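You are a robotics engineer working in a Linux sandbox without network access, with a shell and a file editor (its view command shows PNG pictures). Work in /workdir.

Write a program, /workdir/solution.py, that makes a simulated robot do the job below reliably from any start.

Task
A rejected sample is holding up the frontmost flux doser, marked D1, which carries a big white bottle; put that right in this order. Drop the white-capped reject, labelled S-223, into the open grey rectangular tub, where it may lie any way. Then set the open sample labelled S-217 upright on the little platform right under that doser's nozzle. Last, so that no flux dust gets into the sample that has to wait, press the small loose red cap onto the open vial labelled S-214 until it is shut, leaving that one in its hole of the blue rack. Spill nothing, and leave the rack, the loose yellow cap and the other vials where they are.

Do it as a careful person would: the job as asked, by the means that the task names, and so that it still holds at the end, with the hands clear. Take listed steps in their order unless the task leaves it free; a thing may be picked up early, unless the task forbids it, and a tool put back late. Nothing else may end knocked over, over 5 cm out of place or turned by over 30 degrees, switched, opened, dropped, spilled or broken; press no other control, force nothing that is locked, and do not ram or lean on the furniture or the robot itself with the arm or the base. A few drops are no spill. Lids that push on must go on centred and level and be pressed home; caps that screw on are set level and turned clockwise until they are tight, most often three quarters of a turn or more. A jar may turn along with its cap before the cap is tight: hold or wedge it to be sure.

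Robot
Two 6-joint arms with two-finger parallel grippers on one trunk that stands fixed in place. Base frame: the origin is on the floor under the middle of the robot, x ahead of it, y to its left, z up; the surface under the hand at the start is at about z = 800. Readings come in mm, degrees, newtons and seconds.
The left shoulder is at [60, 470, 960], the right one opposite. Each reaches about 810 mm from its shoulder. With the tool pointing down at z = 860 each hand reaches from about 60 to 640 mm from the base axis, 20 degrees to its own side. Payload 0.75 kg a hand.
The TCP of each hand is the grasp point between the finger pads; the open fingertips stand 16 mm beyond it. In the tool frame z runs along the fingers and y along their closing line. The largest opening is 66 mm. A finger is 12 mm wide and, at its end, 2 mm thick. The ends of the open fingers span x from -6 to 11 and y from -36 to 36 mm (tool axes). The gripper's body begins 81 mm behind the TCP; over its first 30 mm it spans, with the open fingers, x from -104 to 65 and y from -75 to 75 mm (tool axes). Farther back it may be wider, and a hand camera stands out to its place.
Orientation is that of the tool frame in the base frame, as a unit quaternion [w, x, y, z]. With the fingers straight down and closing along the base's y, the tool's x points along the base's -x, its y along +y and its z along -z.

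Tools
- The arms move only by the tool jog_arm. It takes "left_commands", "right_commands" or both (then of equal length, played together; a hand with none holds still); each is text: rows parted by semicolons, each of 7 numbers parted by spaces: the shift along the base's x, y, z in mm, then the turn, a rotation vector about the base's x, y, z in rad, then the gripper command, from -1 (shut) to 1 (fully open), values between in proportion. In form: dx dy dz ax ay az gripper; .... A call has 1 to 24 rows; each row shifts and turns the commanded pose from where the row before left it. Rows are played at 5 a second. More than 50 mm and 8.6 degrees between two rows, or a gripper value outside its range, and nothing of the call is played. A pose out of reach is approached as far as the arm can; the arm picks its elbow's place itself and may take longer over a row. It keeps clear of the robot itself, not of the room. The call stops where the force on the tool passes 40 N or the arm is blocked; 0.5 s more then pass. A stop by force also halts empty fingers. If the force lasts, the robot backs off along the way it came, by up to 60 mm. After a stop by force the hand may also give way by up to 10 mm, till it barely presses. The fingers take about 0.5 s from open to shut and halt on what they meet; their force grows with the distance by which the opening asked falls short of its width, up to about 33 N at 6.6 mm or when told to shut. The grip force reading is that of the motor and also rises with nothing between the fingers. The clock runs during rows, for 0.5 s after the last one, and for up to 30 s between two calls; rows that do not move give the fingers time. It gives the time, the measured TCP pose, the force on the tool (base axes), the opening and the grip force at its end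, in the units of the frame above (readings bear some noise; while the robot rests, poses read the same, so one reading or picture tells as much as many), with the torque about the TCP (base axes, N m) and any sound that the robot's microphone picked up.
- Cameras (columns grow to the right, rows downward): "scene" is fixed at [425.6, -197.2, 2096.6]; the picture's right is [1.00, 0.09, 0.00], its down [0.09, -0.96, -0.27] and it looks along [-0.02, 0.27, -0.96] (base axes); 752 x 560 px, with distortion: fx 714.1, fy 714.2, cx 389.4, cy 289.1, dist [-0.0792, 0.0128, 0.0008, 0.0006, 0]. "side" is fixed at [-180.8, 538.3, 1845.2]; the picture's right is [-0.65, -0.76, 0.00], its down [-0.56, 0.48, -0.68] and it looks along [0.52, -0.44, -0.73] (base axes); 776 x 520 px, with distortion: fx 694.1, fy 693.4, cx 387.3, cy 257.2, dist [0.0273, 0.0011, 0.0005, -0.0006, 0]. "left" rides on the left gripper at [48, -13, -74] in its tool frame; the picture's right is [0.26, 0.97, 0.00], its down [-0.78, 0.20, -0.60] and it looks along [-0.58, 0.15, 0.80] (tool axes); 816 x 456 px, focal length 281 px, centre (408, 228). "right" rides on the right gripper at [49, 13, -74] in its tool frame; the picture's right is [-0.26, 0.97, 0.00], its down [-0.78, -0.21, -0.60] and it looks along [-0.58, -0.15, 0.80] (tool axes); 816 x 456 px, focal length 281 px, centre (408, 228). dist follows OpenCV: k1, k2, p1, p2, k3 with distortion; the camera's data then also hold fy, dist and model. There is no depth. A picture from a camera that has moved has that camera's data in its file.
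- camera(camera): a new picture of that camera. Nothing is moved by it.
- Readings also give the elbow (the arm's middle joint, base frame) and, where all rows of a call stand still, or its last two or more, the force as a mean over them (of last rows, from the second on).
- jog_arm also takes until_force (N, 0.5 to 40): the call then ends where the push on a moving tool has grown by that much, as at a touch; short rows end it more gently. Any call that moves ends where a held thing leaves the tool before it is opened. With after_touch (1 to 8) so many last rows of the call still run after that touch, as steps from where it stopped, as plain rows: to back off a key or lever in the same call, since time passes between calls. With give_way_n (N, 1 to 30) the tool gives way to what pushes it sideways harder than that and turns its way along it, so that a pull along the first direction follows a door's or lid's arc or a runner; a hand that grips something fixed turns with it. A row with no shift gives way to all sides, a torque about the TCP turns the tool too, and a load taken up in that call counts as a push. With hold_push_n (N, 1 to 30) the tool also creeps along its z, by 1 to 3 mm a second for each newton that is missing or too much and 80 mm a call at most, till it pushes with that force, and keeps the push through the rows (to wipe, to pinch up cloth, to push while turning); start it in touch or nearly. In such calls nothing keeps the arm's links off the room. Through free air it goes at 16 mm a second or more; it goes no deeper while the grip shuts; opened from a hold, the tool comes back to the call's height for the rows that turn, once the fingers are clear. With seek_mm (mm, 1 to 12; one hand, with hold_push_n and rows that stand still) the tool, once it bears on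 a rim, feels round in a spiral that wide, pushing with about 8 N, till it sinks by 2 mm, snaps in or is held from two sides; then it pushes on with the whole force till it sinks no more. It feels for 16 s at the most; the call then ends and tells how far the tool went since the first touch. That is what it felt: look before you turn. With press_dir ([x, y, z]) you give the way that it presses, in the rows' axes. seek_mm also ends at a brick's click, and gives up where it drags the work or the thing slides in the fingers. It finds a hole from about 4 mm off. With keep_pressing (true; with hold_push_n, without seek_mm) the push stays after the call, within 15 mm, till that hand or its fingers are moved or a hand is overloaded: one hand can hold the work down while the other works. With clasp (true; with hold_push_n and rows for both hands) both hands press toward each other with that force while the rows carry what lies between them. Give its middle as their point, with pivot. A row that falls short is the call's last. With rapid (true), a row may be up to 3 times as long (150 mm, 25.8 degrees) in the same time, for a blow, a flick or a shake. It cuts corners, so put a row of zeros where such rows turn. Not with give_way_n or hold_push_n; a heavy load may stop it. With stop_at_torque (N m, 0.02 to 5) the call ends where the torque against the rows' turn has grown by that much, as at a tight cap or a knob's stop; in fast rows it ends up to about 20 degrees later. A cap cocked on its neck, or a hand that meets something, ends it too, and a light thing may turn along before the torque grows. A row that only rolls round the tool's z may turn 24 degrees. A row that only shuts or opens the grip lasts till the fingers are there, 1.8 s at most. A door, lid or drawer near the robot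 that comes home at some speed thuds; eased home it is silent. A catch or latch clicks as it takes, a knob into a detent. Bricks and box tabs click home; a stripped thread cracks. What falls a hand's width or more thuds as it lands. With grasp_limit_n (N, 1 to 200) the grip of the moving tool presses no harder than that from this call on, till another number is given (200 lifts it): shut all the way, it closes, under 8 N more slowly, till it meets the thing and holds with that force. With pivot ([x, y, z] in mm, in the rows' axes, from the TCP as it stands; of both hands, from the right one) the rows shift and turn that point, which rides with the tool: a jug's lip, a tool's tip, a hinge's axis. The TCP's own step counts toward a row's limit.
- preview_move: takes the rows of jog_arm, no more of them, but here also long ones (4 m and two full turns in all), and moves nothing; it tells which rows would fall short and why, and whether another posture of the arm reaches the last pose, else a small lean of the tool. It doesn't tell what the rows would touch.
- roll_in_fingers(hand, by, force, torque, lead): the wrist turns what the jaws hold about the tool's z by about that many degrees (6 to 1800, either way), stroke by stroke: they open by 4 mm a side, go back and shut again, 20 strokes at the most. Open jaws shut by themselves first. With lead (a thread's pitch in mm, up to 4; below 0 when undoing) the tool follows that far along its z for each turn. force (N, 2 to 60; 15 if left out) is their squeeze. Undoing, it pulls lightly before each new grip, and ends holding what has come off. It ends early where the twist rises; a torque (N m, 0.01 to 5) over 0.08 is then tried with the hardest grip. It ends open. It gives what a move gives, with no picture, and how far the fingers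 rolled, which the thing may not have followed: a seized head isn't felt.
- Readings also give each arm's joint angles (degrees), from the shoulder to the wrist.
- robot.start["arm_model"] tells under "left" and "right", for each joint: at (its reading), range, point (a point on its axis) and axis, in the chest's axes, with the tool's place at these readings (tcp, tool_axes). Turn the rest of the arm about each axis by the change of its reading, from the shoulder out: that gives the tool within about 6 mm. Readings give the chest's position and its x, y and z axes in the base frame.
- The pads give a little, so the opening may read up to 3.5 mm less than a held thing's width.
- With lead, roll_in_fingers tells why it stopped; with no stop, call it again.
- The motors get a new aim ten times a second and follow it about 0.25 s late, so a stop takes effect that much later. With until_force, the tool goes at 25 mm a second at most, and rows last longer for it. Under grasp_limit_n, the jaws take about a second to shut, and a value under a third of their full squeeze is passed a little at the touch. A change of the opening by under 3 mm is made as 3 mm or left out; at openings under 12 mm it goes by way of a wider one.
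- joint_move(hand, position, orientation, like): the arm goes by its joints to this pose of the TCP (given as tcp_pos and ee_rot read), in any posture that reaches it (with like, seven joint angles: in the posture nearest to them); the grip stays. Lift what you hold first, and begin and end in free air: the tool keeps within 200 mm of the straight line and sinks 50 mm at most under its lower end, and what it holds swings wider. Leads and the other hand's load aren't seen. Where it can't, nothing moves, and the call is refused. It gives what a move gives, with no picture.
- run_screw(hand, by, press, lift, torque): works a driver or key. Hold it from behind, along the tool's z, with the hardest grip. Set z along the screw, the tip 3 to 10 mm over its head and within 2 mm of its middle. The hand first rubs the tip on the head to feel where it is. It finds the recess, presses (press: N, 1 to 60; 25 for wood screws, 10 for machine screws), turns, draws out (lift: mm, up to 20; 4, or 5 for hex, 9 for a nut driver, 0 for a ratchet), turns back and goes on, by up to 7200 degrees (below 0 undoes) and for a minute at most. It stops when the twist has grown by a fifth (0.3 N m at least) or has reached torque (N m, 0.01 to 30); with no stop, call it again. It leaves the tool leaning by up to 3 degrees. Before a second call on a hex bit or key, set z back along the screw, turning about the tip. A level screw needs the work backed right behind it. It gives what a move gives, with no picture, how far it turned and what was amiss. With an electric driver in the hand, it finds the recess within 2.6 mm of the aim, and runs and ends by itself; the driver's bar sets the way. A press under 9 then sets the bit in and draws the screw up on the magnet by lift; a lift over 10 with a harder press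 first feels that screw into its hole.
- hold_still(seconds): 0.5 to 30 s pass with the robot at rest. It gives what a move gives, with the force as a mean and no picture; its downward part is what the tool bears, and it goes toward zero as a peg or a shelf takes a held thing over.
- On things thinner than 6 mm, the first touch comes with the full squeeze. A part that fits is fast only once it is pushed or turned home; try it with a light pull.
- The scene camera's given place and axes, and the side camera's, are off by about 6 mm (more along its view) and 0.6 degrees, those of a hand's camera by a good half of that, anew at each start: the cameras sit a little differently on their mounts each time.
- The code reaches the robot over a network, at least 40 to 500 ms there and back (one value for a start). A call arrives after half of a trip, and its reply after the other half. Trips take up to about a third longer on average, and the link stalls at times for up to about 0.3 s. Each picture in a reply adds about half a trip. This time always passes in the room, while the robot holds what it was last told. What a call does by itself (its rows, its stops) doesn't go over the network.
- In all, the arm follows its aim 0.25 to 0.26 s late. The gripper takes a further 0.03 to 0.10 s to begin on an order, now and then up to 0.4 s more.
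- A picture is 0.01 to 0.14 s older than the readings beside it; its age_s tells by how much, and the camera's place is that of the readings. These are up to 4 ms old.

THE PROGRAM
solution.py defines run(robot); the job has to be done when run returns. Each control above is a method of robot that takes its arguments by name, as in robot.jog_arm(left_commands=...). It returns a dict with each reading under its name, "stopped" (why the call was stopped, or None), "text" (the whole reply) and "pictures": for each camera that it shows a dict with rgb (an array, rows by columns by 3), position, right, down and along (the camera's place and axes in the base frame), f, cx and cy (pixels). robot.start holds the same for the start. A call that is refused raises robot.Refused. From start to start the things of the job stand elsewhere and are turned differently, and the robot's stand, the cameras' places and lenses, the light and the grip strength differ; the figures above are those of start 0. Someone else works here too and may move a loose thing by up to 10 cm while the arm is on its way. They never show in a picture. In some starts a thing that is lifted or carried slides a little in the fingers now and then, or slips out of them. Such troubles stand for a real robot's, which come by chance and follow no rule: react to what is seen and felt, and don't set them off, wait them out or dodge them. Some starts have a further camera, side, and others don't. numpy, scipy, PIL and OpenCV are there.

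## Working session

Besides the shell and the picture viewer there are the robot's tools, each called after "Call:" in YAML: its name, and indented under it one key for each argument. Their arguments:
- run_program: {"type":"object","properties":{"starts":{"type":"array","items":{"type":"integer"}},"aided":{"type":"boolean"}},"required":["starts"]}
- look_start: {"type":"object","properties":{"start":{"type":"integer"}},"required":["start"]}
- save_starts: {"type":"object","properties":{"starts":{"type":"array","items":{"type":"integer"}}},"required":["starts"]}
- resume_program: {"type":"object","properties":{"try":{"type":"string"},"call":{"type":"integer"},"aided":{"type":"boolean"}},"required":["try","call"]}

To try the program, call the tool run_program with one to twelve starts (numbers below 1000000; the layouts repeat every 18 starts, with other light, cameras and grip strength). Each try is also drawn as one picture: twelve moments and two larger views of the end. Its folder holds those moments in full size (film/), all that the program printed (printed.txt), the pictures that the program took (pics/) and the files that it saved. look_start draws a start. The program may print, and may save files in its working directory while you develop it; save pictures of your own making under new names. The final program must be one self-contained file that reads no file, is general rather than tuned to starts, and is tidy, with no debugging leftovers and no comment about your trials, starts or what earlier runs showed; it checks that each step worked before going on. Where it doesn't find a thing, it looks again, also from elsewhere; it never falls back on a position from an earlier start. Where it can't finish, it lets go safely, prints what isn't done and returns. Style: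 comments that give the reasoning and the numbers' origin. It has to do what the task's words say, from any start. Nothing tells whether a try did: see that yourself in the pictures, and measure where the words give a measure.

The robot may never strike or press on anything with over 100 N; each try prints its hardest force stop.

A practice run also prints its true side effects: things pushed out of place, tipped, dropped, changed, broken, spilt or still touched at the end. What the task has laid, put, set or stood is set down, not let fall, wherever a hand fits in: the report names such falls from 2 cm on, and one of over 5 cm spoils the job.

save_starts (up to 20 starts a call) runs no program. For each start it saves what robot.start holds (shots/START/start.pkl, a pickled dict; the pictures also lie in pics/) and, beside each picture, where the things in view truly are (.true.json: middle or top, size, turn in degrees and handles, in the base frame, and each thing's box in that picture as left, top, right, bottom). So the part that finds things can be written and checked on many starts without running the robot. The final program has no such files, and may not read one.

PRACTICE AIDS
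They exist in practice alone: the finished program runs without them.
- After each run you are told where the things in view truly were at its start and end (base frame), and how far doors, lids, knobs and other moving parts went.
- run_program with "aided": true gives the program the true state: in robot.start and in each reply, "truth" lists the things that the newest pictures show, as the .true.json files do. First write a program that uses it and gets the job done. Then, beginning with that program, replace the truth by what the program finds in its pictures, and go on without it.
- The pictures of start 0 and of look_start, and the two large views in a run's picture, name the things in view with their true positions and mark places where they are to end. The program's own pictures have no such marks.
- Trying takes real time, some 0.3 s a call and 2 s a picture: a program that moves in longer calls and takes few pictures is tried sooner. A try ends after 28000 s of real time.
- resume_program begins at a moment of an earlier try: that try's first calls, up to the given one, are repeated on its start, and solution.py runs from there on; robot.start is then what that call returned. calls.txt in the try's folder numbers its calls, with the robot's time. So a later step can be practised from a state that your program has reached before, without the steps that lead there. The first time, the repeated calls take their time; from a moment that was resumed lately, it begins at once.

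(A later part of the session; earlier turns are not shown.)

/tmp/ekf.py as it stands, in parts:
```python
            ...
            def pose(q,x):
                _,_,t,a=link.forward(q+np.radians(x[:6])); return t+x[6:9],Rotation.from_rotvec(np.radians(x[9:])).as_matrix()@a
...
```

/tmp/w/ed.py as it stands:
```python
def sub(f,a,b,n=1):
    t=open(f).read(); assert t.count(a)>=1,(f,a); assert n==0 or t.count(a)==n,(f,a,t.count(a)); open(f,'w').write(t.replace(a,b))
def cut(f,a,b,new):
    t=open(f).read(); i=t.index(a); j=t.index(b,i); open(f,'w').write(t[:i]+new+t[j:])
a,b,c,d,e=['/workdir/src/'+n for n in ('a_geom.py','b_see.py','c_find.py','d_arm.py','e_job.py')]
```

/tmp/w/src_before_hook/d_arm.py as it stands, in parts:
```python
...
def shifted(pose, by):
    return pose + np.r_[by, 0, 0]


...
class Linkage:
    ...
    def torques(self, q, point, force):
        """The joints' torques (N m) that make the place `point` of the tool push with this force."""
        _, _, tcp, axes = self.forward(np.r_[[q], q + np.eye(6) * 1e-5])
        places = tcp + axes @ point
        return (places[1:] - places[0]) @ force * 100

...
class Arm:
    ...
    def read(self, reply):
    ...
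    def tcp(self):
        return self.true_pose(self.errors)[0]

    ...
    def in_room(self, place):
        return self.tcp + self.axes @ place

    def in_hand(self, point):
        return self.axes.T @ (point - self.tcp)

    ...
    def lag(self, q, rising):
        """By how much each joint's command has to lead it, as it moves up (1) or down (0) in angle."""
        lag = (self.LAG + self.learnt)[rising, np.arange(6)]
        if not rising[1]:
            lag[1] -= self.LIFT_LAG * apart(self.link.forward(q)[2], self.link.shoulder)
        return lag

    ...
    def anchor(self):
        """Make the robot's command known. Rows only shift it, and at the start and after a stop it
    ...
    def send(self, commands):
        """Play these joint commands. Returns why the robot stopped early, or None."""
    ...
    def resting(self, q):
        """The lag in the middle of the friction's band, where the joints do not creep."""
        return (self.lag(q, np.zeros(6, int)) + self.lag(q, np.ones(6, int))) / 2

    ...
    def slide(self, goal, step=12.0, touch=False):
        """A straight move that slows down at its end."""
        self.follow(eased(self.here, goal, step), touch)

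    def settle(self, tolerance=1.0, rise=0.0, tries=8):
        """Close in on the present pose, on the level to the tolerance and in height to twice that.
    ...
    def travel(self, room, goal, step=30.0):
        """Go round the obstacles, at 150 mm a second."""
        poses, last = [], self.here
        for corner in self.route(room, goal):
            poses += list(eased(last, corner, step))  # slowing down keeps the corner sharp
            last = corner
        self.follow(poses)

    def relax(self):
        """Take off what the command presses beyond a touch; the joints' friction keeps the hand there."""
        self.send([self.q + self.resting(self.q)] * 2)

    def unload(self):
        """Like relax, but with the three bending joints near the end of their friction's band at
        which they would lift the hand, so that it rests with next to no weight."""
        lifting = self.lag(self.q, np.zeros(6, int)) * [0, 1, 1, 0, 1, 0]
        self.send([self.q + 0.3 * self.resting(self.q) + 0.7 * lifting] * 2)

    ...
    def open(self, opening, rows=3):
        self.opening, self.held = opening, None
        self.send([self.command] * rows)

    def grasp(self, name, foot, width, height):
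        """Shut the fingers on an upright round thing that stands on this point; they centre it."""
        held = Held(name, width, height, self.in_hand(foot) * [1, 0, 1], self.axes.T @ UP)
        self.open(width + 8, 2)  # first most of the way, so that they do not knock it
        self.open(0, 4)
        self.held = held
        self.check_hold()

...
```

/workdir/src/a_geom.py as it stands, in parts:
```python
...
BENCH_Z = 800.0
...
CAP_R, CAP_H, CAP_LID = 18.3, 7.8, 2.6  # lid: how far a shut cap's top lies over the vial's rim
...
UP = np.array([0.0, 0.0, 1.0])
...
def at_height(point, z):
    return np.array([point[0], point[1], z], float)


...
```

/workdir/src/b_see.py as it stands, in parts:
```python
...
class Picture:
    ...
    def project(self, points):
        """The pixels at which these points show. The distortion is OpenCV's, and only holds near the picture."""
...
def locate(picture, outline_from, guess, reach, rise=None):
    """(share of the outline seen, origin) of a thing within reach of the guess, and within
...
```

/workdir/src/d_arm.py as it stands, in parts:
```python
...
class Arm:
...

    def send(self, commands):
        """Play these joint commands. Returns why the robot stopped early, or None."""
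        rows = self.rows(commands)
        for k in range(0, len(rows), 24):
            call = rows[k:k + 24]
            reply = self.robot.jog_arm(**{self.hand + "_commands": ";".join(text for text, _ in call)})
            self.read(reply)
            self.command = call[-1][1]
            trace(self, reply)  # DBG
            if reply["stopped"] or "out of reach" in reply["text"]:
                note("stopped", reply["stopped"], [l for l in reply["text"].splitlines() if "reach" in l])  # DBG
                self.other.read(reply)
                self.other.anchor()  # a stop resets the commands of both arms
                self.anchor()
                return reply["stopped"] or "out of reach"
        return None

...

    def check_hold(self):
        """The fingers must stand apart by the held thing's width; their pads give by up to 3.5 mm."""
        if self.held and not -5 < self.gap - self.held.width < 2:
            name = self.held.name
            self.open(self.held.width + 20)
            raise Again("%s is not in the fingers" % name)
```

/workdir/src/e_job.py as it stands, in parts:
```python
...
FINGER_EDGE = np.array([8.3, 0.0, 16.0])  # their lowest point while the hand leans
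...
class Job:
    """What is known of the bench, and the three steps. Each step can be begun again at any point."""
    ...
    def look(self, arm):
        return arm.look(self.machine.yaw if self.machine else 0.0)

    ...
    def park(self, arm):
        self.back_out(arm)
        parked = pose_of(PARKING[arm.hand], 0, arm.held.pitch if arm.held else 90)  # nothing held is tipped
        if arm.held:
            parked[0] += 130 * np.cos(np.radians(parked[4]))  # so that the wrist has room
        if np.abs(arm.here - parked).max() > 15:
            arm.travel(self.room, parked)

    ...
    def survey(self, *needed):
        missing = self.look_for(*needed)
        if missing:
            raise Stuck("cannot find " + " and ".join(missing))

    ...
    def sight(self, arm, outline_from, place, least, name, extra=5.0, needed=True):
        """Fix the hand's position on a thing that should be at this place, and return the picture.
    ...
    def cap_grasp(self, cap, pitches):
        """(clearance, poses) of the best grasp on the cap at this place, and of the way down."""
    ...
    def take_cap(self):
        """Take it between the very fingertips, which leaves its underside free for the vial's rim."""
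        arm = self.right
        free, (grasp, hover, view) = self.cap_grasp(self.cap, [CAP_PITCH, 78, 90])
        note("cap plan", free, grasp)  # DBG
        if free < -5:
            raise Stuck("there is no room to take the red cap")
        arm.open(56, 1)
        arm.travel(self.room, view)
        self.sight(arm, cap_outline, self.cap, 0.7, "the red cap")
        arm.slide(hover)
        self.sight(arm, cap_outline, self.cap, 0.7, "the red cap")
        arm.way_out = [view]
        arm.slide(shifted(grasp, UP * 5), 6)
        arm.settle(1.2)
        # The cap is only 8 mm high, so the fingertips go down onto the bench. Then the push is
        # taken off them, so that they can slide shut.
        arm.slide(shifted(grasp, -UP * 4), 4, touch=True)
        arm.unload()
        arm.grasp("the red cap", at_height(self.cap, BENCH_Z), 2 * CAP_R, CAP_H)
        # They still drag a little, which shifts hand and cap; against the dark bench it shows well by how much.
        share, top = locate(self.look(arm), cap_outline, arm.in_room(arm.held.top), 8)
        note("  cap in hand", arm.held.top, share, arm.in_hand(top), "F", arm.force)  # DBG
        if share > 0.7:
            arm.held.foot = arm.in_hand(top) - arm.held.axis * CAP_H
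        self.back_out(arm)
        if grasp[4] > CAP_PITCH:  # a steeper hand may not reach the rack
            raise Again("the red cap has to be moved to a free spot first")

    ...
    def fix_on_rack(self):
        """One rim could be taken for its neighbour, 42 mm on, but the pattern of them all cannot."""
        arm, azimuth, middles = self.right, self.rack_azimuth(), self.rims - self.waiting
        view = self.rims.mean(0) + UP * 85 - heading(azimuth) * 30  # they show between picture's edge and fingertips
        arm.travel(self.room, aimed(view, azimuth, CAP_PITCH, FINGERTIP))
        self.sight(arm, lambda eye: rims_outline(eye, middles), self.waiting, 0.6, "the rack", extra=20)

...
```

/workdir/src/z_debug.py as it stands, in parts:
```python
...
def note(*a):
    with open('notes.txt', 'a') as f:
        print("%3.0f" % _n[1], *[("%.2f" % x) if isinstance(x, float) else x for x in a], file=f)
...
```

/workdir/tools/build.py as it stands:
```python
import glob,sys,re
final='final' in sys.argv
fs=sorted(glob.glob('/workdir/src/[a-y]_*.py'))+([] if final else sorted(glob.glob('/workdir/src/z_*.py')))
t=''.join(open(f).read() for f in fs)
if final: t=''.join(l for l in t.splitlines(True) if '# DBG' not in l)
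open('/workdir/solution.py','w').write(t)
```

```bash
cd /workdir; cat > src/z_probe.py <<'E'


def run(robot):
    job = Job(robot)
    job.left.anchor(); job.right.anchor()
    arm = job.right
    job.survey("S-214", "the red cap")
    arm.open(56, 1)
    job.fix_on_rack()
    def meas(tag):
        p = job.look(arm)
        share, top = locate(p, cap_outline, arm.in_room(arm.held.top), 8)
        t = arm.in_hand(top)
        px = p.project(top[None])[0]
        note("PROBE", tag, "share", share, "top", t, "overlap %.1f" % ((16 - t[2]) / np.sin(np.radians(arm.pose[4]))), "px", px, "tcpz %.1f" % arm.tcp[2], "F", arm.force, "gap", arm.gap)
        return top
    def limit(n):
        arm.read(robot.jog_arm(right_commands=";".join(["0 0 0 0 0 0 -1"] * 4), grasp_limit_n=n))
    for pitch in (65, 78, 90, 65):
        free, (grasp, hover, view) = job.cap_grasp(job.cap, [pitch])
        if free < 0: continue
        arm.open(56, 1)
        arm.travel(job.room, view)
        job.sight(arm, cap_outline, job.cap, 0.7, "the red cap", extra=15)
        arm.slide(hover)
        job.sight(arm, cap_outline, job.cap, 0.7, "the red cap")
        arm.slide(shifted(grasp, UP * 5), 6)
        arm.settle(1.2)
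        arm.slide(shifted(grasp, -UP * 4), 4, touch=True)
        note("PROBE touch tcpz %.1f" % arm.tcp[2], arm.force)
        arm.unload()
        note("PROBE unload tcpz %.1f" % arm.tcp[2], arm.force)
        arm.grasp("the red cap", at_height(job.cap, BENCH_Z), 2 * CAP_R, CAP_H)
        meas("pitch %d plain" % pitch)
        limit(4)
        meas("  light")
        lead = arm.link.torques(arm.q, FINGER_EDGE, -UP * 22) / arm.STIFFNESS
        arm.send([arm.q + arm.resting(arm.q) + lead] * 4)
        meas("  pressed")
        limit(200)
        arm.unload()
        meas("  firm")
        arm.open(56, 4)
        arm.slide(view)
    job.park(arm)
E
python3 tools/build.py
```

```text
(no output)
```

Call:
run_program:
  starts: [525025,313005]

```text
start 525025: the program ran to its end; ended at 167 s after 98 calls; force stops 1, the hardest at 40 N; side effects: none; picture: runs/068_start525025/film.png
truly, at the start (base frame, mm): rejected sample vial middle [706.0, 420.0, 1026.0], turned -90.0 degrees; reject tub middle [363.0, 189.0, 856.0], turned -55.0 degrees; sample vial middle [464.0, 293.0, 831.0], turned 20.0 degrees; first doser stand top [706.0, 420.0, 995.0], turned -90.0 degrees; sample vial middle [562.0, -72.0, 835.0], turned -90.0 degrees; front mixer clamp middle [471.0, 534.0, 1268.0], turned to 0.0 degrees (shut 0.0, open 155.0); front mixer cup middle [481.0, 533.0, 1206.0], turned to 0.0 degrees (shut 0.0, open 360.0); jar lid middle [576.0, -375.0, 859.0], turned -90.0 degrees; limestone jar middle [576.0, -375.0, 831.0], turned -90.0 degrees; jar lid middle [576.0, -290.0, 859.0], turned -90.0 degrees; vial cap middle [350.0, -200.0, 804.0], turned -90.0 degrees
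truly, at the end (base frame, mm): rejected sample vial middle [706.0, 420.0, 1026.0], turned -90.0 degrees; reject tub middle [363.0, 189.0, 856.0], turned -55.0 degrees; sample vial middle [464.0, 293.0, 831.0], turned 20.0 degrees; first doser stand top [706.0, 420.0, 995.0], turned -90.0 degrees; sample vial middle [562.0, -72.0, 835.0], turned -90.0 degrees; front mixer cup middle [481.0, 533.0, 1206.0], turned to 0.0 degrees (shut 0.0, open 360.0); front mixer clamp middle [471.0, 534.0, 1268.0], turned to 0.0 degrees (shut 0.0, open 155.0); reset switch middle [521.0, 378.0, 860.0], turned to 60.0 degrees (shut 0.0, open 60.0)
truly, parts that move: front mixer clamp turns from 0 (shut) to 155 (open) degrees: 0 at the start, 0 to 0 on the way, 0 at the end; front mixer cup turns from 0 (shut) to 360 (open) degrees: 0 at the start, 0 to 0 on the way, 0 at the end; reset switch turns from 0 (shut) to 60 (open) degrees: 60 at the start, 60 to 60 on the way, 60 at the end; emergency stop button slides from 0 (shut) to 8 (open) mm: 0 at the start, 0 to 0 on the way, 0 at the end; rear mixer button slides from 0 (shut) to 4 (open) mm: -0 at the start, -0 to -0 on the way, -0 at the end; front mixer button slides from 0 (shut) to 4 (open) mm: -0 at the start, -0 to -0 on the way, -0 at the end; bench scale tare button slides from 0 (shut) to 2 (open) mm: -0 at the start, -0 to -0 on the way, -0 at the end; dose button slides from 0 (shut) to 4 (open) mm: -0 at the start, -0 to -0 on the way, -0 at the end

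start 313005: the program ran to its end; ended at 115 s after 70 calls; force stops 0; side effects: none; picture: runs/068_start313005/film.png
truly, at the start (base frame, mm): rejected sample vial middle [706.0, 220.0, 1026.0], turned -90.0 degrees; reject tub middle [350.0, -71.0, 856.0], turned -57.0 degrees; sample vial middle [401.0, 72.0, 831.0], turned -36.0 degrees; first doser stand top [706.0, 220.0, 995.0], turned -90.0 degrees; sample vial middle [546.0, -272.0, 835.0], turned -90.0 degrees; front mixer cup middle [481.0, 333.0, 1206.0], turned to 0.0 degrees (shut 0.0, open 360.0); front clamp shoe middle [471.0, 353.0, 1273.0], slid to -0.0 (shut 0.0, open 4.0); front mixer clamp middle [471.0, 334.0, 1268.0], turned to 0.0 degrees (shut 0.0, open 155.0); vial cap middle [350.0, -170.0, 804.0], turned -90.0 degrees; rear mixer button middle [529.0, -174.0, 856.0], slid to -0.0 (shut 0.0, open 4.0); front mixer button middle [529.0, -126.0, 856.0], slid to -0.0 (shut 0.0, open 4.0); dose button middle [529.0, -78.0, 856.0], slid to -0.0 (shut 0.0, open 4.0)
truly, at the end (base frame, mm): rejected sample vial middle [706.0, 220.0, 1026.0], turned -90.0 degrees; reject tub middle [350.0, -71.0, 856.0], turned -57.0 degrees; sample vial middle [401.0, 72.0, 831.0], turned -36.0 degrees; first doser stand top [706.0, 220.0, 995.0], turned -90.0 degrees; sample vial middle [546.0, -272.0, 835.0], turned -90.0 degrees; front mixer cup middle [481.0, 333.0, 1206.0], turned to 0.0 degrees (shut 0.0, open 360.0); front clamp shoe middle [471.0, 353.0, 1273.0], slid to -0.0 (shut 0.0, open 4.0); front mixer clamp middle [471.0, 334.0, 1268.0], turned to 0.0 degrees (shut 0.0, open 155.0); vial cap middle [350.0, -400.0, 804.0], turned -90.0 degrees
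truly, parts that move: front mixer cup turns from 0 (shut) to 360 (open) degrees: 0 at the start, 0 to 0 on the way, 0 at the end; front clamp shoe slides from 0 (shut) to 4 (open) mm: -0 at the start, -0 to -0 on the way, -0 at the end; front mixer clamp turns from 0 (shut) to 155 (open) degrees: 0 at the start, 0 to 0 on the way, 0 at the end; rear mixer button slides from 0 (shut) to 4 (open) mm: -0 at the start, -0 to -0 on the way, -0 at the end; front mixer button slides from 0 (shut) to 4 (open) mm: -0 at the start, -0 to -0 on the way, -0 at the end; dose button slides from 0 (shut) to 4 (open) mm: -0 at the start, -0 to -0 on the way, -0 at the end; emergency stop button slides from 0 (shut) to 8 (open) mm: 0 at the start, 0 to 0 on the way, 0 at the end; grams dial turns from 0 (shut) to 100 (open) degrees: 0 at the start, 0 to 0 on the way, 0 at the end
```

```bash
cd /workdir; for r in runs/068_*; do echo $r; grep "PROBE\|stopped" $r/notes.txt | cut -c1-170; tail -3 $r/printed.txt; done
```

```text
runs/068_start313005
 37 PROBE touch tcpz 818.8 [ 4.4 -2.2 17.3]
 38 PROBE unload tcpz 818.8 [ 5.4  6.2 -8.6]
 41 PROBE pitch 65 plain share 0.92 top [ 0.9 -0.6 11.8] overlap 4.6 px [415.3 185.5] tcpz 819.2 F [ 5.8  3.9 -0.4] gap 35.60
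 41 PROBE   light share 0.96 top [ 0.9 -0.5 12. ] overlap 4.4 px [415.3 185.6] tcpz 819.7 F [ 5.1  4.6 -1.3] gap 35.90
 45 PROBE   pressed share 0.96 top [ 0.7  0.  11.8] overlap 4.6 px [415.4 185.9] tcpz 818.8 F [ 3.8  4.6 19.9] gap 35.90
 48 PROBE   firm share 0.93 top [ 0.9 -0.3 11.7] overlap 4.7 px [415.5 185.9] tcpz 818.8 F [-2.7 -0.6  0.1] gap 35.60
 65 PROBE touch tcpz 817.6 [ 0.   0.9 15. ]
 66 PROBE unload tcpz 820.0 [-0.9 -0.1 -3.9]
 69 PROBE pitch 78 plain share 0.97 top [ 7.7 -0.1 11.5] overlap 4.6 px [410.3 167.7] tcpz 820.7 F [-1.   0.8  0.2] gap 35.60
 69 PROBE   light share 0.97 top [ 7.8 -0.  12.1] overlap 4.0 px [410.2 167.6] tcpz 821.2 F [ 4.4  5.  -0.7] gap 36.40
 73 PROBE   pressed share 0.97 top [ 7.4 -0.   9.5] overlap 6.7 px [410.8 172.8] tcpz 817.9 F [-5.3 -6.3 18.9] gap 36.40
 76 PROBE   firm share 0.96 top [ 6.2 -0.7  9.1] overlap 7.0 px [410.8 172.8] tcpz 819.4 F [ 2.9  3.1 -0.4] gap 35.60
 94 PROBE touch tcpz 818.6 [ 1.8 -3.3 17.3]
 95 PROBE unload tcpz 819.1 [-2.4 -2.2 -5. ]
 98 PROBE pitch 65 plain share 0.94 top [ 3.5 -0.3 11.3] overlap 5.1 px [413.5 179.3] tcpz 820.2 F [2.9 1.5 0. ] gap 35.60
 98 PROBE   light share 0.93 top [ 3.3 -0.2 11.5] overlap 5.0 px [413.5 179.3] tcpz 820.2 F [ 2.9  2.5 -1.1] gap 36.10
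102 PROBE   pressed share 0.96 top [ 3.1 -0.2 10.6] overlap 6.0 px [413.9 181.1] tcpz 818.8 F [ 6.9  3.5 22.3] gap 35.90
105 PROBE   firm share 0.92 top [ 3.  -0.4 10.9] overlap 5.7 px [414.2 180.9] tcpz 819.5 F [  2.9   2.6 -10. ] gap 35.60
runs/068_start525025
 44 PROBE touch tcpz 819.4 [-3.8 -8.3  9. ]
 45 PROBE unload tcpz 819.9 [-4.1 -7.5 -6.7]
 48 PROBE pitch 65 plain share 0.95 top [ 4.7 -0.3 11. ] overlap 5.5 px [405.  194.6] tcpz 821.2 F [-0.5 -2.8  0.2] gap 35.90
 48 PROBE   light share 0.93 top [ 4.8 -0.7 11.2] overlap 5.3 px [404.6 194.6] tcpz 821.9 F [4.5 8.7 0.4] gap 36.50
 52 PROBE   pressed share 0.94 top [ 4.6 -0.4 11.3] overlap 5.2 px [405.4 195.1] tcpz 819.1 F [ 0.5 -2.8 24.5] gap 36.50
 56 PROBE   firm share 0.94 top [ 4.1 -0.7 10.5] overlap 6.1 px [405.7 195.1] tcpz 823.0 F [-4.7 -9.9 -3.8] gap 35.90
 72 PROBE touch tcpz 817.7 [ -7.7 -13.8   7.4]
 73 PROBE unload tcpz 818.1 [ 0.3  1.7 -4. ]
 76 PROBE pitch 78 plain share 0.94 top [ 4.9 -0.4 10.6] overlap 5.5 px [405.1 194.6] tcpz 819.2 F [ 2.1  5.7 -0.6] gap 35.40
 76 PROBE   light share 0.97 top [ 5.  -0.3 10.9] overlap 5.2 px [405.2 194.6] tcpz 820.1 F [3.5 5.7 0.2] gap 35.90
 80 PROBE   pressed share 0.95 top [ 4.5 -0.1 10.3] overlap 5.8 px [405.6 196.5] tcpz 817.8 F [ 3.2  7.9 25.5] gap 36.20
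 83 PROBE   firm share 0.94 top [ 4.3  0.  10.2] overlap 5.9 px [405.5 196.5] tcpz 819.0 F [ 5.4  9.3 -4.7] gap 35.40
100 PROBE touch tcpz 815.5 [ -5.6 -11.3   6.3]
101 PROBE unload tcpz 815.7 [ 0.7  2.2 -4.4]
104 PROBE pitch 90 plain share 0.92 top [ 8.7 -0.5 12.3] overlap 3.7 px [401.4 181.6] tcpz 819.6 F [ 0.  -0.7  0.1] gap 35.60
104 PROBE   light share 0.94 top [ 9.  -0.4 12. ] overlap 4.0 px [401.5 181.6] tcpz 818.9 F [17.2 32.   0.3] gap 36.20
108 stopped stopped in row 4 (right hand): the force on the tool passed its limit at 40 N (the readings are from after the stop); the commanded pose is now the measured o
108 PROBE   pressed share 0.92 top [ 8.3 -0.7  7.1] overlap 8.9 px [401.4 187.7] tcpz 818.8 F [-13.3 -24.2  -2.9] gap 36.20
113 PROBE   firm share 0.92 top [ 8.7 -0.2  8.2] overlap 7.8 px [401.7 188. ] tcpz 828.5 F [-3.4 -5.3 -3.7] gap 35.60
145 PROBE touch tcpz 818.9 [ 1.8  1.7 12.2]
146 PROBE unload tcpz 819.2 [ 2.7  5.6 -6.9]
149 PROBE pitch 65 plain share 0.96 top [ 4.7 -0.2 12. ] overlap 4.5 px [405.4 192.8] tcpz 821.1 F [1.6 4.4 0.3] gap 35.40
149 PROBE   light share 0.92 top [ 4.8 -0.3 11.4] overlap 5.0 px [405.6 192.8] tcpz 821.8 F [2.8 4.3 0. ] gap 35.90
153 PROBE   pressed share 0.94 top [ 4.1 -0.4 10.5] overlap 6.1 px [406.  196.9] tcpz 818.8 F [ 1.4  0.6 24.9] gap 35.90
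156 PROBE   firm share 0.91 top [ 3.8 -0.2 10.2] overlap 6.4 px [406.2 197. ] tcpz 819.3 F [-1.4 -4.8 -1.7] gap 35.40
```

```bash
cd /workdir; python3 - <<'E'
exec(open('/tmp/w/ed.py').read())
sub(d,'''    def send(self, commands):
        """Play these joint commands.''','''    def send(self, commands, **options):
        """Play these joint commands.''')
sub(d,'''reply = self.robot.jog_arm(**{self.hand + "_commands": ";".join(text for text, _ in call)})''',
'''reply = self.robot.jog_arm(**{self.hand + "_commands": ";".join(text for text, _ in call)}, **options)''')
sub(d,'''    def check_hold(self):''','''    def deepen_hold(self, place):
        """Push this place of the fingers down onto the bench on which the held thing stands.
        A grip of 3 N lets it slide up between them under a push of 18 N."""
        self.send([self.command] * 2, grasp_limit_n=3)
        lead = self.link.torques(self.q, place, -UP * 18) / self.STIFFNESS
        self.send([self.q + self.resting(self.q) + lead] * 3)
        self.send([self.command] * 2, grasp_limit_n=200)  # which lifts the limit
        self.relax()
        self.check_hold()

    def check_hold(self):''')
sub(e,'''        # They still drag a little, which shifts hand and cap; against the dark bench it shows well by how much.
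''','''        arm.deepen_hold(FINGER_EDGE)  # the unloaded hand creeps up by as much as 3 mm while they shut
        # They also drag a little, which shifts hand and cap; against the dark bench it shows well by how much.
''')
E
cat > src/z_probe.py <<'E'


def run(robot):
    job = Job(robot)
    job.left.anchor(); job.right.anchor()
    arm = job.right
    job.survey("S-214", "the red cap")
    arm.open(56, 1)
    job.fix_on_rack()
    def meas(tag):
        p = job.look(arm)
        share, top = locate(p, cap_outline, arm.in_room(arm.held.top), 8)
        t = arm.in_hand(top)
        px = p.project(top[None])[0]
        note("PROBE", tag, "share", share, "top", t, "overlap %.1f" % ((16 - t[2]) / np.sin(np.radians(arm.pose[4]))), "px", px, "tcpz %.1f" % arm.tcp[2], "F", arm.force, "gap", arm.gap)
        return top
    for pitch in (65, 65, 65):
        free, (grasp, hover, view) = job.cap_grasp(job.cap, [pitch])
        if free < 0: continue
        arm.open(56, 1)
        arm.travel(job.room, view)
        job.sight(arm, cap_outline, job.cap, 0.7, "the red cap", extra=15)
        arm.slide(hover)
        job.sight(arm, cap_outline, job.cap, 0.7, "the red cap")
        arm.slide(shifted(grasp, UP * 5), 6)
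        arm.settle(1.2)
        arm.slide(shifted(grasp, -UP * 4), 4, touch=True)
        arm.unload()
        arm.grasp("the red cap", at_height(job.cap, BENCH_Z), 2 * CAP_R, CAP_H)
        meas("plain ")
        arm.deepen_hold(FINGER_EDGE)
        meas("  deep")
        arm.slide(hover)
        meas("  up  ")
        arm.slide(shifted(grasp, -UP * 4), 4, touch=True)
        arm.relax()
        arm.open(56, 4)
        arm.slide(view)
    job.park(arm)
E
python3 tools/build.py
```

```text
(no output)
```

Call:
run_program:
  starts: [525025,331001,208059]

```text
start 525025: the program ran to its end; ended at 138 s after 78 calls; force stops 0; side effects: none; picture: runs/069_start525025/film.png
truly, at the start (base frame, mm): rejected sample vial middle [706.0, 420.0, 1026.0], turned -90.0 degrees; reject tub middle [363.0, 189.0, 856.0], turned -55.0 degrees; sample vial middle [464.0, 293.0, 831.0], turned 20.0 degrees; first doser stand top [706.0, 420.0, 995.0], turned -90.0 degrees; sample vial middle [562.0, -72.0, 835.0], turned -90.0 degrees; front mixer clamp middle [471.0, 534.0, 1268.0], turned to 0.0 degrees (shut 0.0, open 155.0); front mixer cup middle [481.0, 533.0, 1206.0], turned to 0.0 degrees (shut 0.0, open 360.0); jar lid middle [576.0, -375.0, 859.0], turned -90.0 degrees; limestone jar middle [576.0, -375.0, 831.0], turned -90.0 degrees; jar lid middle [576.0, -290.0, 859.0], turned -90.0 degrees; vial cap middle [350.0, -200.0, 804.0], turned -90.0 degrees
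truly, at the end (base frame, mm): rejected sample vial middle [706.0, 420.0, 1026.0], turned -90.0 degrees; reject tub middle [363.0, 189.0, 856.0], turned -55.0 degrees; sample vial middle [464.0, 293.0, 831.0], turned 20.0 degrees; first doser stand top [706.0, 420.0, 995.0], turned -90.0 degrees; sample vial middle [562.0, -72.0, 835.0], turned -90.0 degrees; front mixer cup middle [481.0, 533.0, 1206.0], turned to 0.0 degrees (shut 0.0, open 360.0); front mixer clamp middle [471.0, 534.0, 1268.0], turned to 0.0 degrees (shut 0.0, open 155.0); reset switch middle [521.0, 378.0, 860.0], turned to 60.0 degrees (shut 0.0, open 60.0)
truly, parts that move: front mixer clamp turns from 0 (shut) to 155 (open) degrees: 0 at the start, 0 to 0 on the way, 0 at the end; front mixer cup turns from 0 (shut) to 360 (open) degrees: 0 at the start, 0 to 0 on the way, 0 at the end; reset switch turns from 0 (shut) to 60 (open) degrees: 60 at the start, 60 to 60 on the way, 60 at the end; emergency stop button slides from 0 (shut) to 8 (open) mm: 0 at the start, 0 to 0 on the way, 0 at the end; rear mixer button slides from 0 (shut) to 4 (open) mm: -0 at the start, -0 to -0 on the way, -0 at the end; front mixer button slides from 0 (shut) to 4 (open) mm: -0 at the start, -0 to -0 on the way, -0 at the end; bench scale tare button slides from 0 (shut) to 2 (open) mm: -0 at the start, -0 to -0 on the way, -0 at the end; dose button slides from 0 (shut) to 4 (open) mm: -0 at the start, -0 to -0 on the way, -0 at the end

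start 331001: the program ran to its end; ended at 145 s after 77 calls; force stops 0; side effects: none; picture: runs/069_start331001/film.png
truly, at the start (base frame, mm): rejected sample vial middle [706.0, 220.0, 1026.0], turned -90.0 degrees; reject tub middle [297.0, -37.0, 856.0], turned 2.0 degrees; sample vial middle [360.0, 84.0, 831.0], turned 149.0 degrees; first doser stand top [706.0, 220.0, 995.0], turned -90.0 degrees; sample vial middle [471.0, -272.0, 835.0], turned -90.0 degrees; front mixer cup middle [481.0, 333.0, 1206.0], turned to 0.0 degrees (shut 0.0, open 360.0); front clamp shoe middle [471.0, 353.0, 1273.0], slid to -0.0 (shut 0.0, open 4.0); front mixer clamp middle [471.0, 334.0, 1268.0], turned to 0.0 degrees (shut 0.0, open 155.0); vial cap middle [350.0, -170.0, 804.0], turned -90.0 degrees; vial cap middle [471.0, -356.0, 865.0], turned -90.0 degrees; rear mixer button middle [529.0, -174.0, 856.0], slid to -0.0 (shut 0.0, open 4.0); front mixer button middle [529.0, -126.0, 856.0], slid to -0.0 (shut 0.0, open 4.0); dose button middle [529.0, -78.0, 856.0], slid to -0.0 (shut 0.0, open 4.0); blank vial middle [513.0, -272.0, 835.0], turned -90.0 degrees; dosed sample vial middle [471.0, -356.0, 835.0], turned -90.0 degrees
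truly, at the end (base frame, mm): rejected sample vial middle [706.0, 220.0, 1026.0], turned -90.0 degrees; reject tub middle [297.0, -37.0, 856.0], turned 2.0 degrees; sample vial middle [360.0, 84.0, 831.0], turned 149.0 degrees; first doser stand top [706.0, 220.0, 995.0], turned -90.0 degrees; sample vial middle [471.0, -272.0, 835.0], turned -90.0 degrees; front mixer cup middle [481.0, 333.0, 1206.0], turned to 0.0 degrees (shut 0.0, open 360.0); front clamp shoe middle [471.0, 353.0, 1273.0], slid to -0.0 (shut 0.0, open 4.0); front mixer clamp middle [471.0, 334.0, 1268.0], turned to 0.0 degrees (shut 0.0, open 155.0); vial cap middle [350.0, -400.0, 804.0], turned -90.0 degrees; jar lid middle [485.0, -490.0, 859.0], turned -90.0 degrees; jar lid middle [485.0, -575.0, 859.0], turned -90.0 degrees; vial cap middle [471.0, -356.0, 865.0], turned -90.0 degrees; iron ore jar middle [485.0, -490.0, 831.0], turned -90.0 degrees; limestone jar middle [485.0, -575.0, 831.0], turned -90.0 degrees; dosed sample vial middle [471.0, -356.0, 835.0], turned -90.0 degrees
truly, parts that move: front mixer cup turns from 0 (shut) to 360 (open) degrees: 0 at the start, 0 to 0 on the way, 0 at the end; front clamp shoe slides from 0 (shut) to 4 (open) mm: -0 at the start, -0 to -0 on the way, -0 at the end; front mixer clamp turns from 0 (shut) to 155 (open) degrees: 0 at the start, 0 to 0 on the way, 0 at the end; rear mixer button slides from 0 (shut) to 4 (open) mm: -0 at the start, -0 to -0 on the way, -0 at the end; front mixer button slides from 0 (shut) to 4 (open) mm: -0 at the start, -0 to -0 on the way, -0 at the end; dose button slides from 0 (shut) to 4 (open) mm: -0 at the start, -0 to -0 on the way, -0 at the end; emergency stop button slides from 0 (shut) to 8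 (open) mm: 0 at the start, 0 to 0 on the way, 0 at the end; grams dial turns from 0 (shut) to 100 (open) degrees: 0 at the start, 0 to 0 on the way, 0 at the end

start 208059: the program ran to its end; ended at 115 s after 76 calls; force stops 0; side effects: none; picture: runs/069_start208059/film.png
truly, at the start (base frame, mm): rejected sample vial middle [706.0, 320.0, 1026.0], turned -90.0 degrees; reject tub middle [360.0, 1.0, 856.0], turned -179.0 degrees; sample vial middle [287.0, 85.0, 831.0], turned 75.0 degrees; first doser stand top [706.0, 320.0, 995.0], turned -90.0 degrees; sample vial middle [555.0, -172.0, 835.0], turned -90.0 degrees; front mixer cup middle [481.0, 433.0, 1206.0], turned to 0.0 degrees (shut 0.0, open 360.0); front mixer clamp middle [471.0, 434.0, 1268.0], turned to 0.0 degrees (shut 0.0, open 155.0); vial cap middle [350.0, -300.0, 804.0], turned -90.0 degrees; jar lid middle [569.0, -475.0, 859.0], turned -90.0 degrees; jar lid middle [569.0, -390.0, 859.0], turned -90.0 degrees; reset switch middle [521.0, 278.0, 860.0], turned to 60.0 degrees (shut 0.0, open 60.0); limestone jar middle [569.0, -475.0, 831.0], turned -90.0 degrees; iron ore jar middle [569.0, -390.0, 831.0], turned -90.0 degrees; vial cap middle [555.0, -256.0, 865.0], turned -90.0 degrees; vial cap middle [706.0, 320.0, 1056.0], turned -90.0 degrees
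truly, at the end (base frame, mm): rejected sample vial middle [706.0, 320.0, 1026.0], turned -90.0 degrees; reject tub middle [360.0, 1.0, 856.0], turned -179.0 degrees; sample vial middle [287.0, 85.0, 831.0], turned 75.0 degrees; first doser stand top [706.0, 320.0, 995.0], turned -90.0 degrees; sample vial middle [555.0, -172.0, 835.0], turned -90.0 degrees; front mixer cup middle [481.0, 433.0, 1206.0], turned to 0.0 degrees (shut 0.0, open 360.0); front mixer clamp middle [471.0, 434.0, 1268.0], turned to 0.0 degrees (shut 0.0, open 155.0); vial cap middle [350.0, -300.0, 804.0], turned -90.0 degrees
truly, parts that move: front mixer cup turns from 0 (shut) to 360 (open) degrees: 0 at the start, 0 to 0 on the way, 0 at the end; front mixer clamp turns from 0 (shut) to 155 (open) degrees: 0 at the start, 0 to 0 on the way, 0 at the end; reset switch turns from 0 (shut) to 60 (open) degrees: 60 at the start, 60 to 60 on the way, 60 at the end; emergency stop button slides from 0 (shut) to 8 (open) mm: 0 at the start, 0 to 0 on the way, 0 at the end; rear mixer button slides from 0 (shut) to 4 (open) mm: -0 at the start, -0 to -0 on the way, -0 at the end; front mixer button slides from 0 (shut) to 4 (open) mm: -0 at the start, -0 to -0 on the way, -0 at the end; dose button slides from 0 (shut) to 4 (open) mm: -0 at the start, -0 to -0 on the way, -0 at the end; grams dial turns from 0 (shut) to 100 (open) degrees: 0 at the start, 0 to 0 on the way, 0 at the end
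```

```bash
cd /workdir; for r in runs/069_*; do echo $r; grep "PROBE\|stopped" $r/notes.txt | cut -c1-170; tail -3 $r/printed.txt; done
```

```text
runs/069_start208059
 36 PROBE plain  share 0.94 top [ 2.7 -0.3 10. ] overlap 6.6 px [403.4 191.8] tcpz 819.3 F [2.8 2.2 0.1] gap 35.40
 41 PROBE   deep share 0.88 top [ 2.8 -0.3 10. ] overlap 6.6 px [403.4 191.7] tcpz 818.4 F [1.1 0.6 0.2] gap 35.40
 43 PROBE   up   share 0.92 top [ 2.9 -0.3  9.9] overlap 6.7 px [403.6 191.9] tcpz 835.8 F [-0.1 -0.8 -8.9] gap 35.40
 65 PROBE plain  share 0.84 top [ 3.3 -0.4 11.2] overlap 5.3 px [402.7 188.1] tcpz 819.9 F [ 6.8  5.3 -0.9] gap 35.40
 70 PROBE   deep share 0.93 top [ 2.9 -0.3 10.4] overlap 6.1 px [403.1 190. ] tcpz 818.2 F [-1.3 -2.7  0.4] gap 35.40
 72 PROBE   up   share 0.95 top [ 2.9 -0.5 10. ] overlap 6.6 px [402.8 190.3] tcpz 838.4 F [ 1.6  0.1 -9.4] gap 35.40
 94 PROBE plain  share 0.93 top [ 2.3 -0.2 10.6] overlap 6.0 px [403.2 190.9] tcpz 819.1 F [ 2.7  0.9 -0.9] gap 35.40
 98 PROBE   deep share 0.91 top [ 2.3 -0.3 10.3] overlap 6.3 px [403.4 191. ] tcpz 818.2 F [ 0.4  1.4 -0.7] gap 35.40
101 PROBE   up   share 0.92 top [ 2.5 -0.3 10.3] overlap 6.2 px [403.3 191.1] tcpz 837.9 F [-0.5 -0.7 -9.3] gap 35.40
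runs/069_start331001
 42 PROBE plain  share 0.92 top [ 4.4 -0.5 12.1] overlap 4.3 px [408.5 191.7] tcpz 821.6 F [-1.6  0.2 -0.3] gap 35.20
 49 PROBE   deep share 0.95 top [ 3.1 -0.5 10.8] overlap 5.8 px [409.3 197. ] tcpz 819.2 F [-5.5 -1.1 -0.4] gap 35.50
 52 PROBE   up   share 0.95 top [ 3.2 -0.  10.8] overlap 5.7 px [409.3 196.9] tcpz 838.4 F [11.8  8.4 -7.3] gap 35.50
 84 PROBE plain  share 0.94 top [ 4.8 -0.2 11.4] overlap 5.1 px [408.1 192.6] tcpz 820.7 F [-1.9 -0.6 -0.2] gap 35.50
 90 PROBE   deep share 0.95 top [ 3.8 -0.1 11. ] overlap 5.5 px [408.8 195.9] tcpz 819.4 F [ 1.7  2.6 -0.4] gap 35.50
 93 PROBE   up   share 0.96 top [ 3.7  0.2 11.4] overlap 5.1 px [408.9 195.7] tcpz 836.1 F [ 5.7  4.1 -9.4] gap 35.50
120 PROBE plain  share 0.93 top [ 5.7 -0.2 11.7] overlap 4.8 px [407.9 191. ] tcpz 821.8 F [2.4 2.  0.7] gap 35.50
126 PROBE   deep share 0.97 top [ 4.4 -0.3 11.5] overlap 5.0 px [408.2 195.1] tcpz 819.5 F [-5.1 -2.8 -0.4] gap 35.50
129 PROBE   up   share 0.97 top [ 3.9 -0.5 11.4] overlap 5.1 px [408.4 194.9] tcpz 837.2 F [-1.5 -2.3 -9.6] gap 35.50
runs/069_start525025
 37 PROBE plain  share 0.89 top [ 4.6 -0.8 11.4] overlap 5.1 px [404.7 194.8] tcpz 821.3 F [ 2.1  3.9 -0.4] gap 35.90
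 42 PROBE   deep share 0.93 top [ 3.6 -0.4 11.3] overlap 5.1 px [406.  196.1] tcpz 819.4 F [-2.  -0.9 -0.6] gap 35.90
 45 PROBE   up   share 0.92 top [ 3.6 -0.2 11.5] overlap 5.0 px [406.3 195.8] tcpz 838.4 F [ 2.8  2.  -9.1] gap 35.90
 78 PROBE plain  share 0.94 top [ 4.9 -0.4 11.5] overlap 4.9 px [404.3 192.8] tcpz 821.0 F [ 4.8 10.2  0.3] gap 35.90
 83 PROBE   deep share 0.93 top [ 4.4 -0.5 11.1] overlap 5.4 px [405.  194.8] tcpz 819.3 F [-0.1  2.  -0.2] gap 35.90
 86 PROBE   up   share 0.85 top [ 3.9 -0.5 11.8] overlap 4.7 px [405.  194.3] tcpz 836.6 F [-0.8 -0.7 -8.5] gap 35.90
114 PROBE plain  share 0.95 top [10.8 -0.3 12.8] overlap 3.5 px [400. 175.] tcpz 825.0 F [-4.3 -8.8  0.4] gap 34.60
120 PROBE   deep share 0.96 top [ 9.3 -0.5  8.3] overlap 8.5 px [400.8 185.8] tcpz 822.8 F [ -8.1 -16.2   0.3] gap 35.40
123 PROBE   up   share 0.92 top [ 9.4 -0.3  8.6] overlap 8.1 px [401.2 185.4] tcpz 839.2 F [10.  19.  -6.9] gap 35.40
```

```bash
cd /workdir; python3 - <<'E'
import glob,re,numpy as np
X=[]
for f in sorted(glob.glob('/workdir/runs/*/notes.txt')):
    for l in open(f):
        m=re.search(r'cap in hand \[([^\]]*)\] ([\d.]+) \[([^\]]*)\]',l)
        if m: X.append(np.array(m[3].split(),float))
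X=np.array(X); print(len(X)); print('x',np.percentile(X[:,0],[0,2,10,50,90,98,100]).round(1)); print('overlap',np.percentile((16-X[:,2])/.906,[0,2,10,50,90,98,100]).round(1))
E
cat > src/z_probe.py <<'E'


def run(robot):
    job = Job(robot)
    job.left.anchor(); job.right.anchor()
    arm = job.right
    job.survey("S-214", "the red cap")
    arm.open(56, 1)
    job.fix_on_rack()
    def meas(tag):
        p = job.look(arm)
        share, top = locate(p, cap_outline, arm.in_room(arm.held.top), 8)
        t = arm.in_hand(top)
        px = p.project(top[None])[0]
        note("PROBE", tag, "top", t, "overlap %.1f" % ((16 - t[2]) / np.sin(np.radians(arm.pose[4]))), "px", px, "moved", arm.tcp - t0, "F", arm.force, "gap", arm.gap)
        return top
    for share in (0.7, 0.35, 0, 0.7, 0.35, 0):
        free, (grasp, hover, view) = job.cap_grasp(job.cap, [65])
        arm.open(56, 1)
        arm.travel(job.room, view)
        job.sight(arm, cap_outline, job.cap, 0.7, "the red cap", extra=15)
        arm.slide(hover)
        job.sight(arm, cap_outline, job.cap, 0.7, "the red cap")
        arm.slide(shifted(grasp, UP * 5), 6)
        arm.settle(1.2)
        arm.slide(shifted(grasp, -UP * 4), 4, touch=True)
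        t0 = arm.tcp
        lifting = arm.lag(arm.q, np.zeros(6, int)) * [0, 1, 1, 0, 1, 0]
        arm.send([arm.q + (1 - share) * arm.resting(arm.q) + share * lifting] * 2)
        f = arm.force
        try:
            arm.grasp("the red cap", at_height(job.cap, BENCH_Z), 2 * CAP_R, CAP_H)
        except Again:
            note("PROBE missed", share); arm.slide(view); continue
        note("PROBE share", float(share), "aim", arm.held.top, "Fz %.0f" % f[2], "moved", arm.tcp - t0, "gap", arm.gap)
        arm.deepen_hold(FINGER_EDGE)
        meas("     deep")
        arm.open(56, 4)
        arm.slide(view)
    job.park(arm)
E
python3 tools/build.py
```

```text
103
x [-0.1  1.6  2.2  3.4  6.1  7.4 10. ]
overlap [1.9 3.  3.9 5.  5.8 6.3 6.7]
```

Call:
run_program:
  starts: [525025,341011,331001]

```text
start 525025: the program ran to its end; ended at 224 s after 123 calls; force stops 0; side effects: none; picture: runs/070_start525025/film.png
truly, at the start (base frame, mm): rejected sample vial middle [706.0, 420.0, 1026.0], turned -90.0 degrees; reject tub middle [363.0, 189.0, 856.0], turned -55.0 degrees; sample vial middle [464.0, 293.0, 831.0], turned 20.0 degrees; first doser stand top [706.0, 420.0, 995.0], turned -90.0 degrees; sample vial middle [562.0, -72.0, 835.0], turned -90.0 degrees; front mixer clamp middle [471.0, 534.0, 1268.0], turned to 0.0 degrees (shut 0.0, open 155.0); front mixer cup middle [481.0, 533.0, 1206.0], turned to 0.0 degrees (shut 0.0, open 360.0); jar lid middle [576.0, -375.0, 859.0], turned -90.0 degrees; limestone jar middle [576.0, -375.0, 831.0], turned -90.0 degrees; jar lid middle [576.0, -290.0, 859.0], turned -90.0 degrees; vial cap middle [350.0, -200.0, 804.0], turned -90.0 degrees
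truly, at the end (base frame, mm): rejected sample vial middle [706.0, 420.0, 1026.0], turned -90.0 degrees; reject tub middle [363.0, 189.0, 856.0], turned -55.0 degrees; sample vial middle [464.0, 293.0, 831.0], turned 20.0 degrees; first doser stand top [706.0, 420.0, 995.0], turned -90.0 degrees; sample vial middle [562.0, -72.0, 835.0], turned -90.0 degrees; front mixer cup middle [481.0, 533.0, 1206.0], turned to 0.0 degrees (shut 0.0, open 360.0); front mixer clamp middle [471.0, 534.0, 1268.0], turned to 0.0 degrees (shut 0.0, open 155.0); reset switch middle [521.0, 378.0, 860.0], turned to 60.0 degrees (shut 0.0, open 60.0)
truly, parts that move: front mixer clamp turns from 0 (shut) to 155 (open) degrees: 0 at the start, 0 to 0 on the way, 0 at the end; front mixer cup turns from 0 (shut) to 360 (open) degrees: 0 at the start, 0 to 0 on the way, 0 at the end; reset switch turns from 0 (shut) to 60 (open) degrees: 60 at the start, 60 to 60 on the way, 60 at the end; emergency stop button slides from 0 (shut) to 8 (open) mm: 0 at the start, 0 to 0 on the way, 0 at the end; rear mixer button slides from 0 (shut) to 4 (open) mm: -0 at the start, -0 to -0 on the way, -0 at the end; front mixer button slides from 0 (shut) to 4 (open) mm: -0 at the start, -0 to -0 on the way, -0 at the end; bench scale tare button slides from 0 (shut) to 2 (open) mm: -0 at the start, -0 to -0 on the way, -0 at the end; dose button slides from 0 (shut) to 4 (open) mm: -0 at the start, -0 to -0 on the way, -0 at the end

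start 341011: the program ran to its end; ended at 201 s after 116 calls; force stops 0; side effects: none; picture: runs/070_start341011/film.png
truly, at the start (base frame, mm): rejected sample vial middle [706.0, 420.0, 1026.0], turned -90.0 degrees; reject tub middle [363.0, 189.0, 856.0], turned -55.0 degrees; sample vial middle [464.0, 293.0, 831.0], turned 20.0 degrees; first doser stand top [706.0, 420.0, 995.0], turned -90.0 degrees; sample vial middle [562.0, -72.0, 835.0], turned -90.0 degrees; front clamp shoe middle [471.0, 553.0, 1273.0], slid to -0.0 (shut 0.0, open 4.0); front mixer clamp middle [471.0, 534.0, 1268.0], turned to 0.0 degrees (shut 0.0, open 155.0); front mixer cup middle [481.0, 533.0, 1206.0], turned to 0.0 degrees (shut 0.0, open 360.0); jar lid middle [576.0, -375.0, 859.0], turned -90.0 degrees; limestone jar middle [576.0, -375.0, 831.0], turned -90.0 degrees; jar lid middle [576.0, -290.0, 859.0], turned -90.0 degrees; vial cap middle [350.0, -200.0, 804.0], turned -90.0 degrees
truly, at the end (base frame, mm): rejected sample vial middle [706.0, 420.0, 1026.0], turned -90.0 degrees; reject tub middle [363.0, 189.0, 856.0], turned -55.0 degrees; sample vial middle [464.0, 293.0, 831.0], turned 20.0 degrees; first doser stand top [706.0, 420.0, 995.0], turned -90.0 degrees; sample vial middle [562.0, -72.0, 835.0], turned -90.0 degrees; front mixer cup middle [481.0, 533.0, 1206.0], turned to 0.0 degrees (shut 0.0, open 360.0); front mixer clamp middle [471.0, 534.0, 1268.0], turned to 0.0 degrees (shut 0.0, open 155.0); front clamp shoe middle [471.0, 553.0, 1273.0], slid to -0.0 (shut 0.0, open 4.0); reset switch middle [521.0, 378.0, 860.0], turned to 60.0 degrees (shut 0.0, open 60.0)
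truly, parts that move: front clamp shoe slides from 0 (shut) to 4 (open) mm: -0 at the start, -0 to -0 on the way, -0 at the end; front mixer clamp turns from 0 (shut) to 155 (open) degrees: 0 at the start, 0 to 0 on the way, 0 at the end; front mixer cup turns from 0 (shut) to 360 (open) degrees: 0 at the start, 0 to 0 on the way, 0 at the end; reset switch turns from 0 (shut) to 60 (open) degrees: 60 at the start, 60 to 60 on the way, 60 at the end; emergency stop button slides from 0 (shut) to 8 (open) mm: 0 at the start, 0 to 0 on the way, 0 at the end; rear mixer button slides from 0 (shut) to 4 (open) mm: -0 at the start, -0 to -0 on the way, -0 at the end; front mixer button slides from 0 (shut) to 4 (open) mm: -0 at the start, -0 to -0 on the way, -0 at the end; dose button slides from 0 (shut) to 4 (open) mm: -0 at the start, -0 to -0 on the way, -0 at the end

start 331001: the program ran to its end; ended at 203 s after 113 calls; force stops 0; side effects: none; picture: runs/070_start331001/film.png
truly, at the start (base frame, mm): rejected sample vial middle [706.0, 220.0, 1026.0], turned -90.0 degrees; reject tub middle [297.0, -37.0, 856.0], turned 2.0 degrees; sample vial middle [360.0, 84.0, 831.0], turned 149.0 degrees; first doser stand top [706.0, 220.0, 995.0], turned -90.0 degrees; sample vial middle [471.0, -272.0, 835.0], turned -90.0 degrees; front mixer cup middle [481.0, 333.0, 1206.0], turned to 0.0 degrees (shut 0.0, open 360.0); front clamp shoe middle [471.0, 353.0, 1273.0], slid to -0.0 (shut 0.0, open 4.0); front mixer clamp middle [471.0, 334.0, 1268.0], turned to 0.0 degrees (shut 0.0, open 155.0); vial cap middle [350.0, -170.0, 804.0], turned -90.0 degrees; vial cap middle [471.0, -356.0, 865.0], turned -90.0 degrees; rear mixer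 button middle [529.0, -174.0, 856.0], slid to -0.0 (shut 0.0, open 4.0); front mixer button middle [529.0, -126.0, 856.0], slid to -0.0 (shut 0.0, open 4.0); dose button middle [529.0, -78.0, 856.0], slid to -0.0 (shut 0.0, open 4.0); blank vial middle [513.0, -272.0, 835.0], turned -90.0 degrees; dosed sample vial middle [471.0, -356.0, 835.0], turned -90.0 degrees
truly, at the end (base frame, mm): rejected sample vial middle [706.0, 220.0, 1026.0], turned -90.0 degrees; reject tub middle [297.0, -37.0, 856.0], turned 2.0 degrees; sample vial middle [360.0, 84.0, 831.0], turned 149.0 degrees; first doser stand top [706.0, 220.0, 995.0], turned -90.0 degrees; sample vial middle [471.0, -272.0, 835.0], turned -90.0 degrees; front mixer cup middle [481.0, 333.0, 1206.0], turned to 0.0 degrees (shut 0.0, open 360.0); front clamp shoe middle [471.0, 353.0, 1273.0], slid to -0.0 (shut 0.0, open 4.0); front mixer clamp middle [471.0, 334.0, 1268.0], turned to 0.0 degrees (shut 0.0, open 155.0); vial cap middle [350.0, -400.0, 804.0], turned -90.0 degrees; jar lid middle [485.0, -490.0, 859.0], turned -90.0 degrees; jar lid middle [485.0, -575.0, 859.0], turned -90.0 degrees; vial cap middle [471.0, -356.0, 865.0], turned -90.0 degrees; iron ore jar middle [485.0, -490.0, 831.0], turned -90.0 degrees; limestone jar middle [485.0, -575.0, 831.0], turned -90.0 degrees; dosed sample vial middle [471.0, -356.0, 835.0], turned -90.0 degrees; small vial rack middle [492.0, -335.0, 821.0], turned -90.0 degrees
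truly, parts that move: front mixer cup turns from 0 (shut) to 360 (open) degrees: 0 at the start, 0 to 0 on the way, 0 at the end; front clamp shoe slides from 0 (shut) to 4 (open) mm: -0 at the start, -0 to -0 on the way, -0 at the end; front mixer clamp turns from 0 (shut) to 155 (open) degrees: 0 at the start, 0 to 0 on the way, 0 at the end; rear mixer button slides from 0 (shut) to 4 (open) mm: -0 at the start, -0 to -0 on the way, -0 at the end; front mixer button slides from 0 (shut) to 4 (open) mm: -0 at the start, -0 to -0 on the way, -0 at the end; dose button slides from 0 (shut) to 4 (open) mm: -0 at the start, -0 to -0 on the way, -0 at the end; emergency stop button slides from 0 (shut) to 8 (open) mm: 0 at the start, 0 to 0 on the way, 0 at the end; grams dial turns from 0 (shut) to 100 (open) degrees: 0 at the start, 0 to 0 on the way, 0 at the end
```

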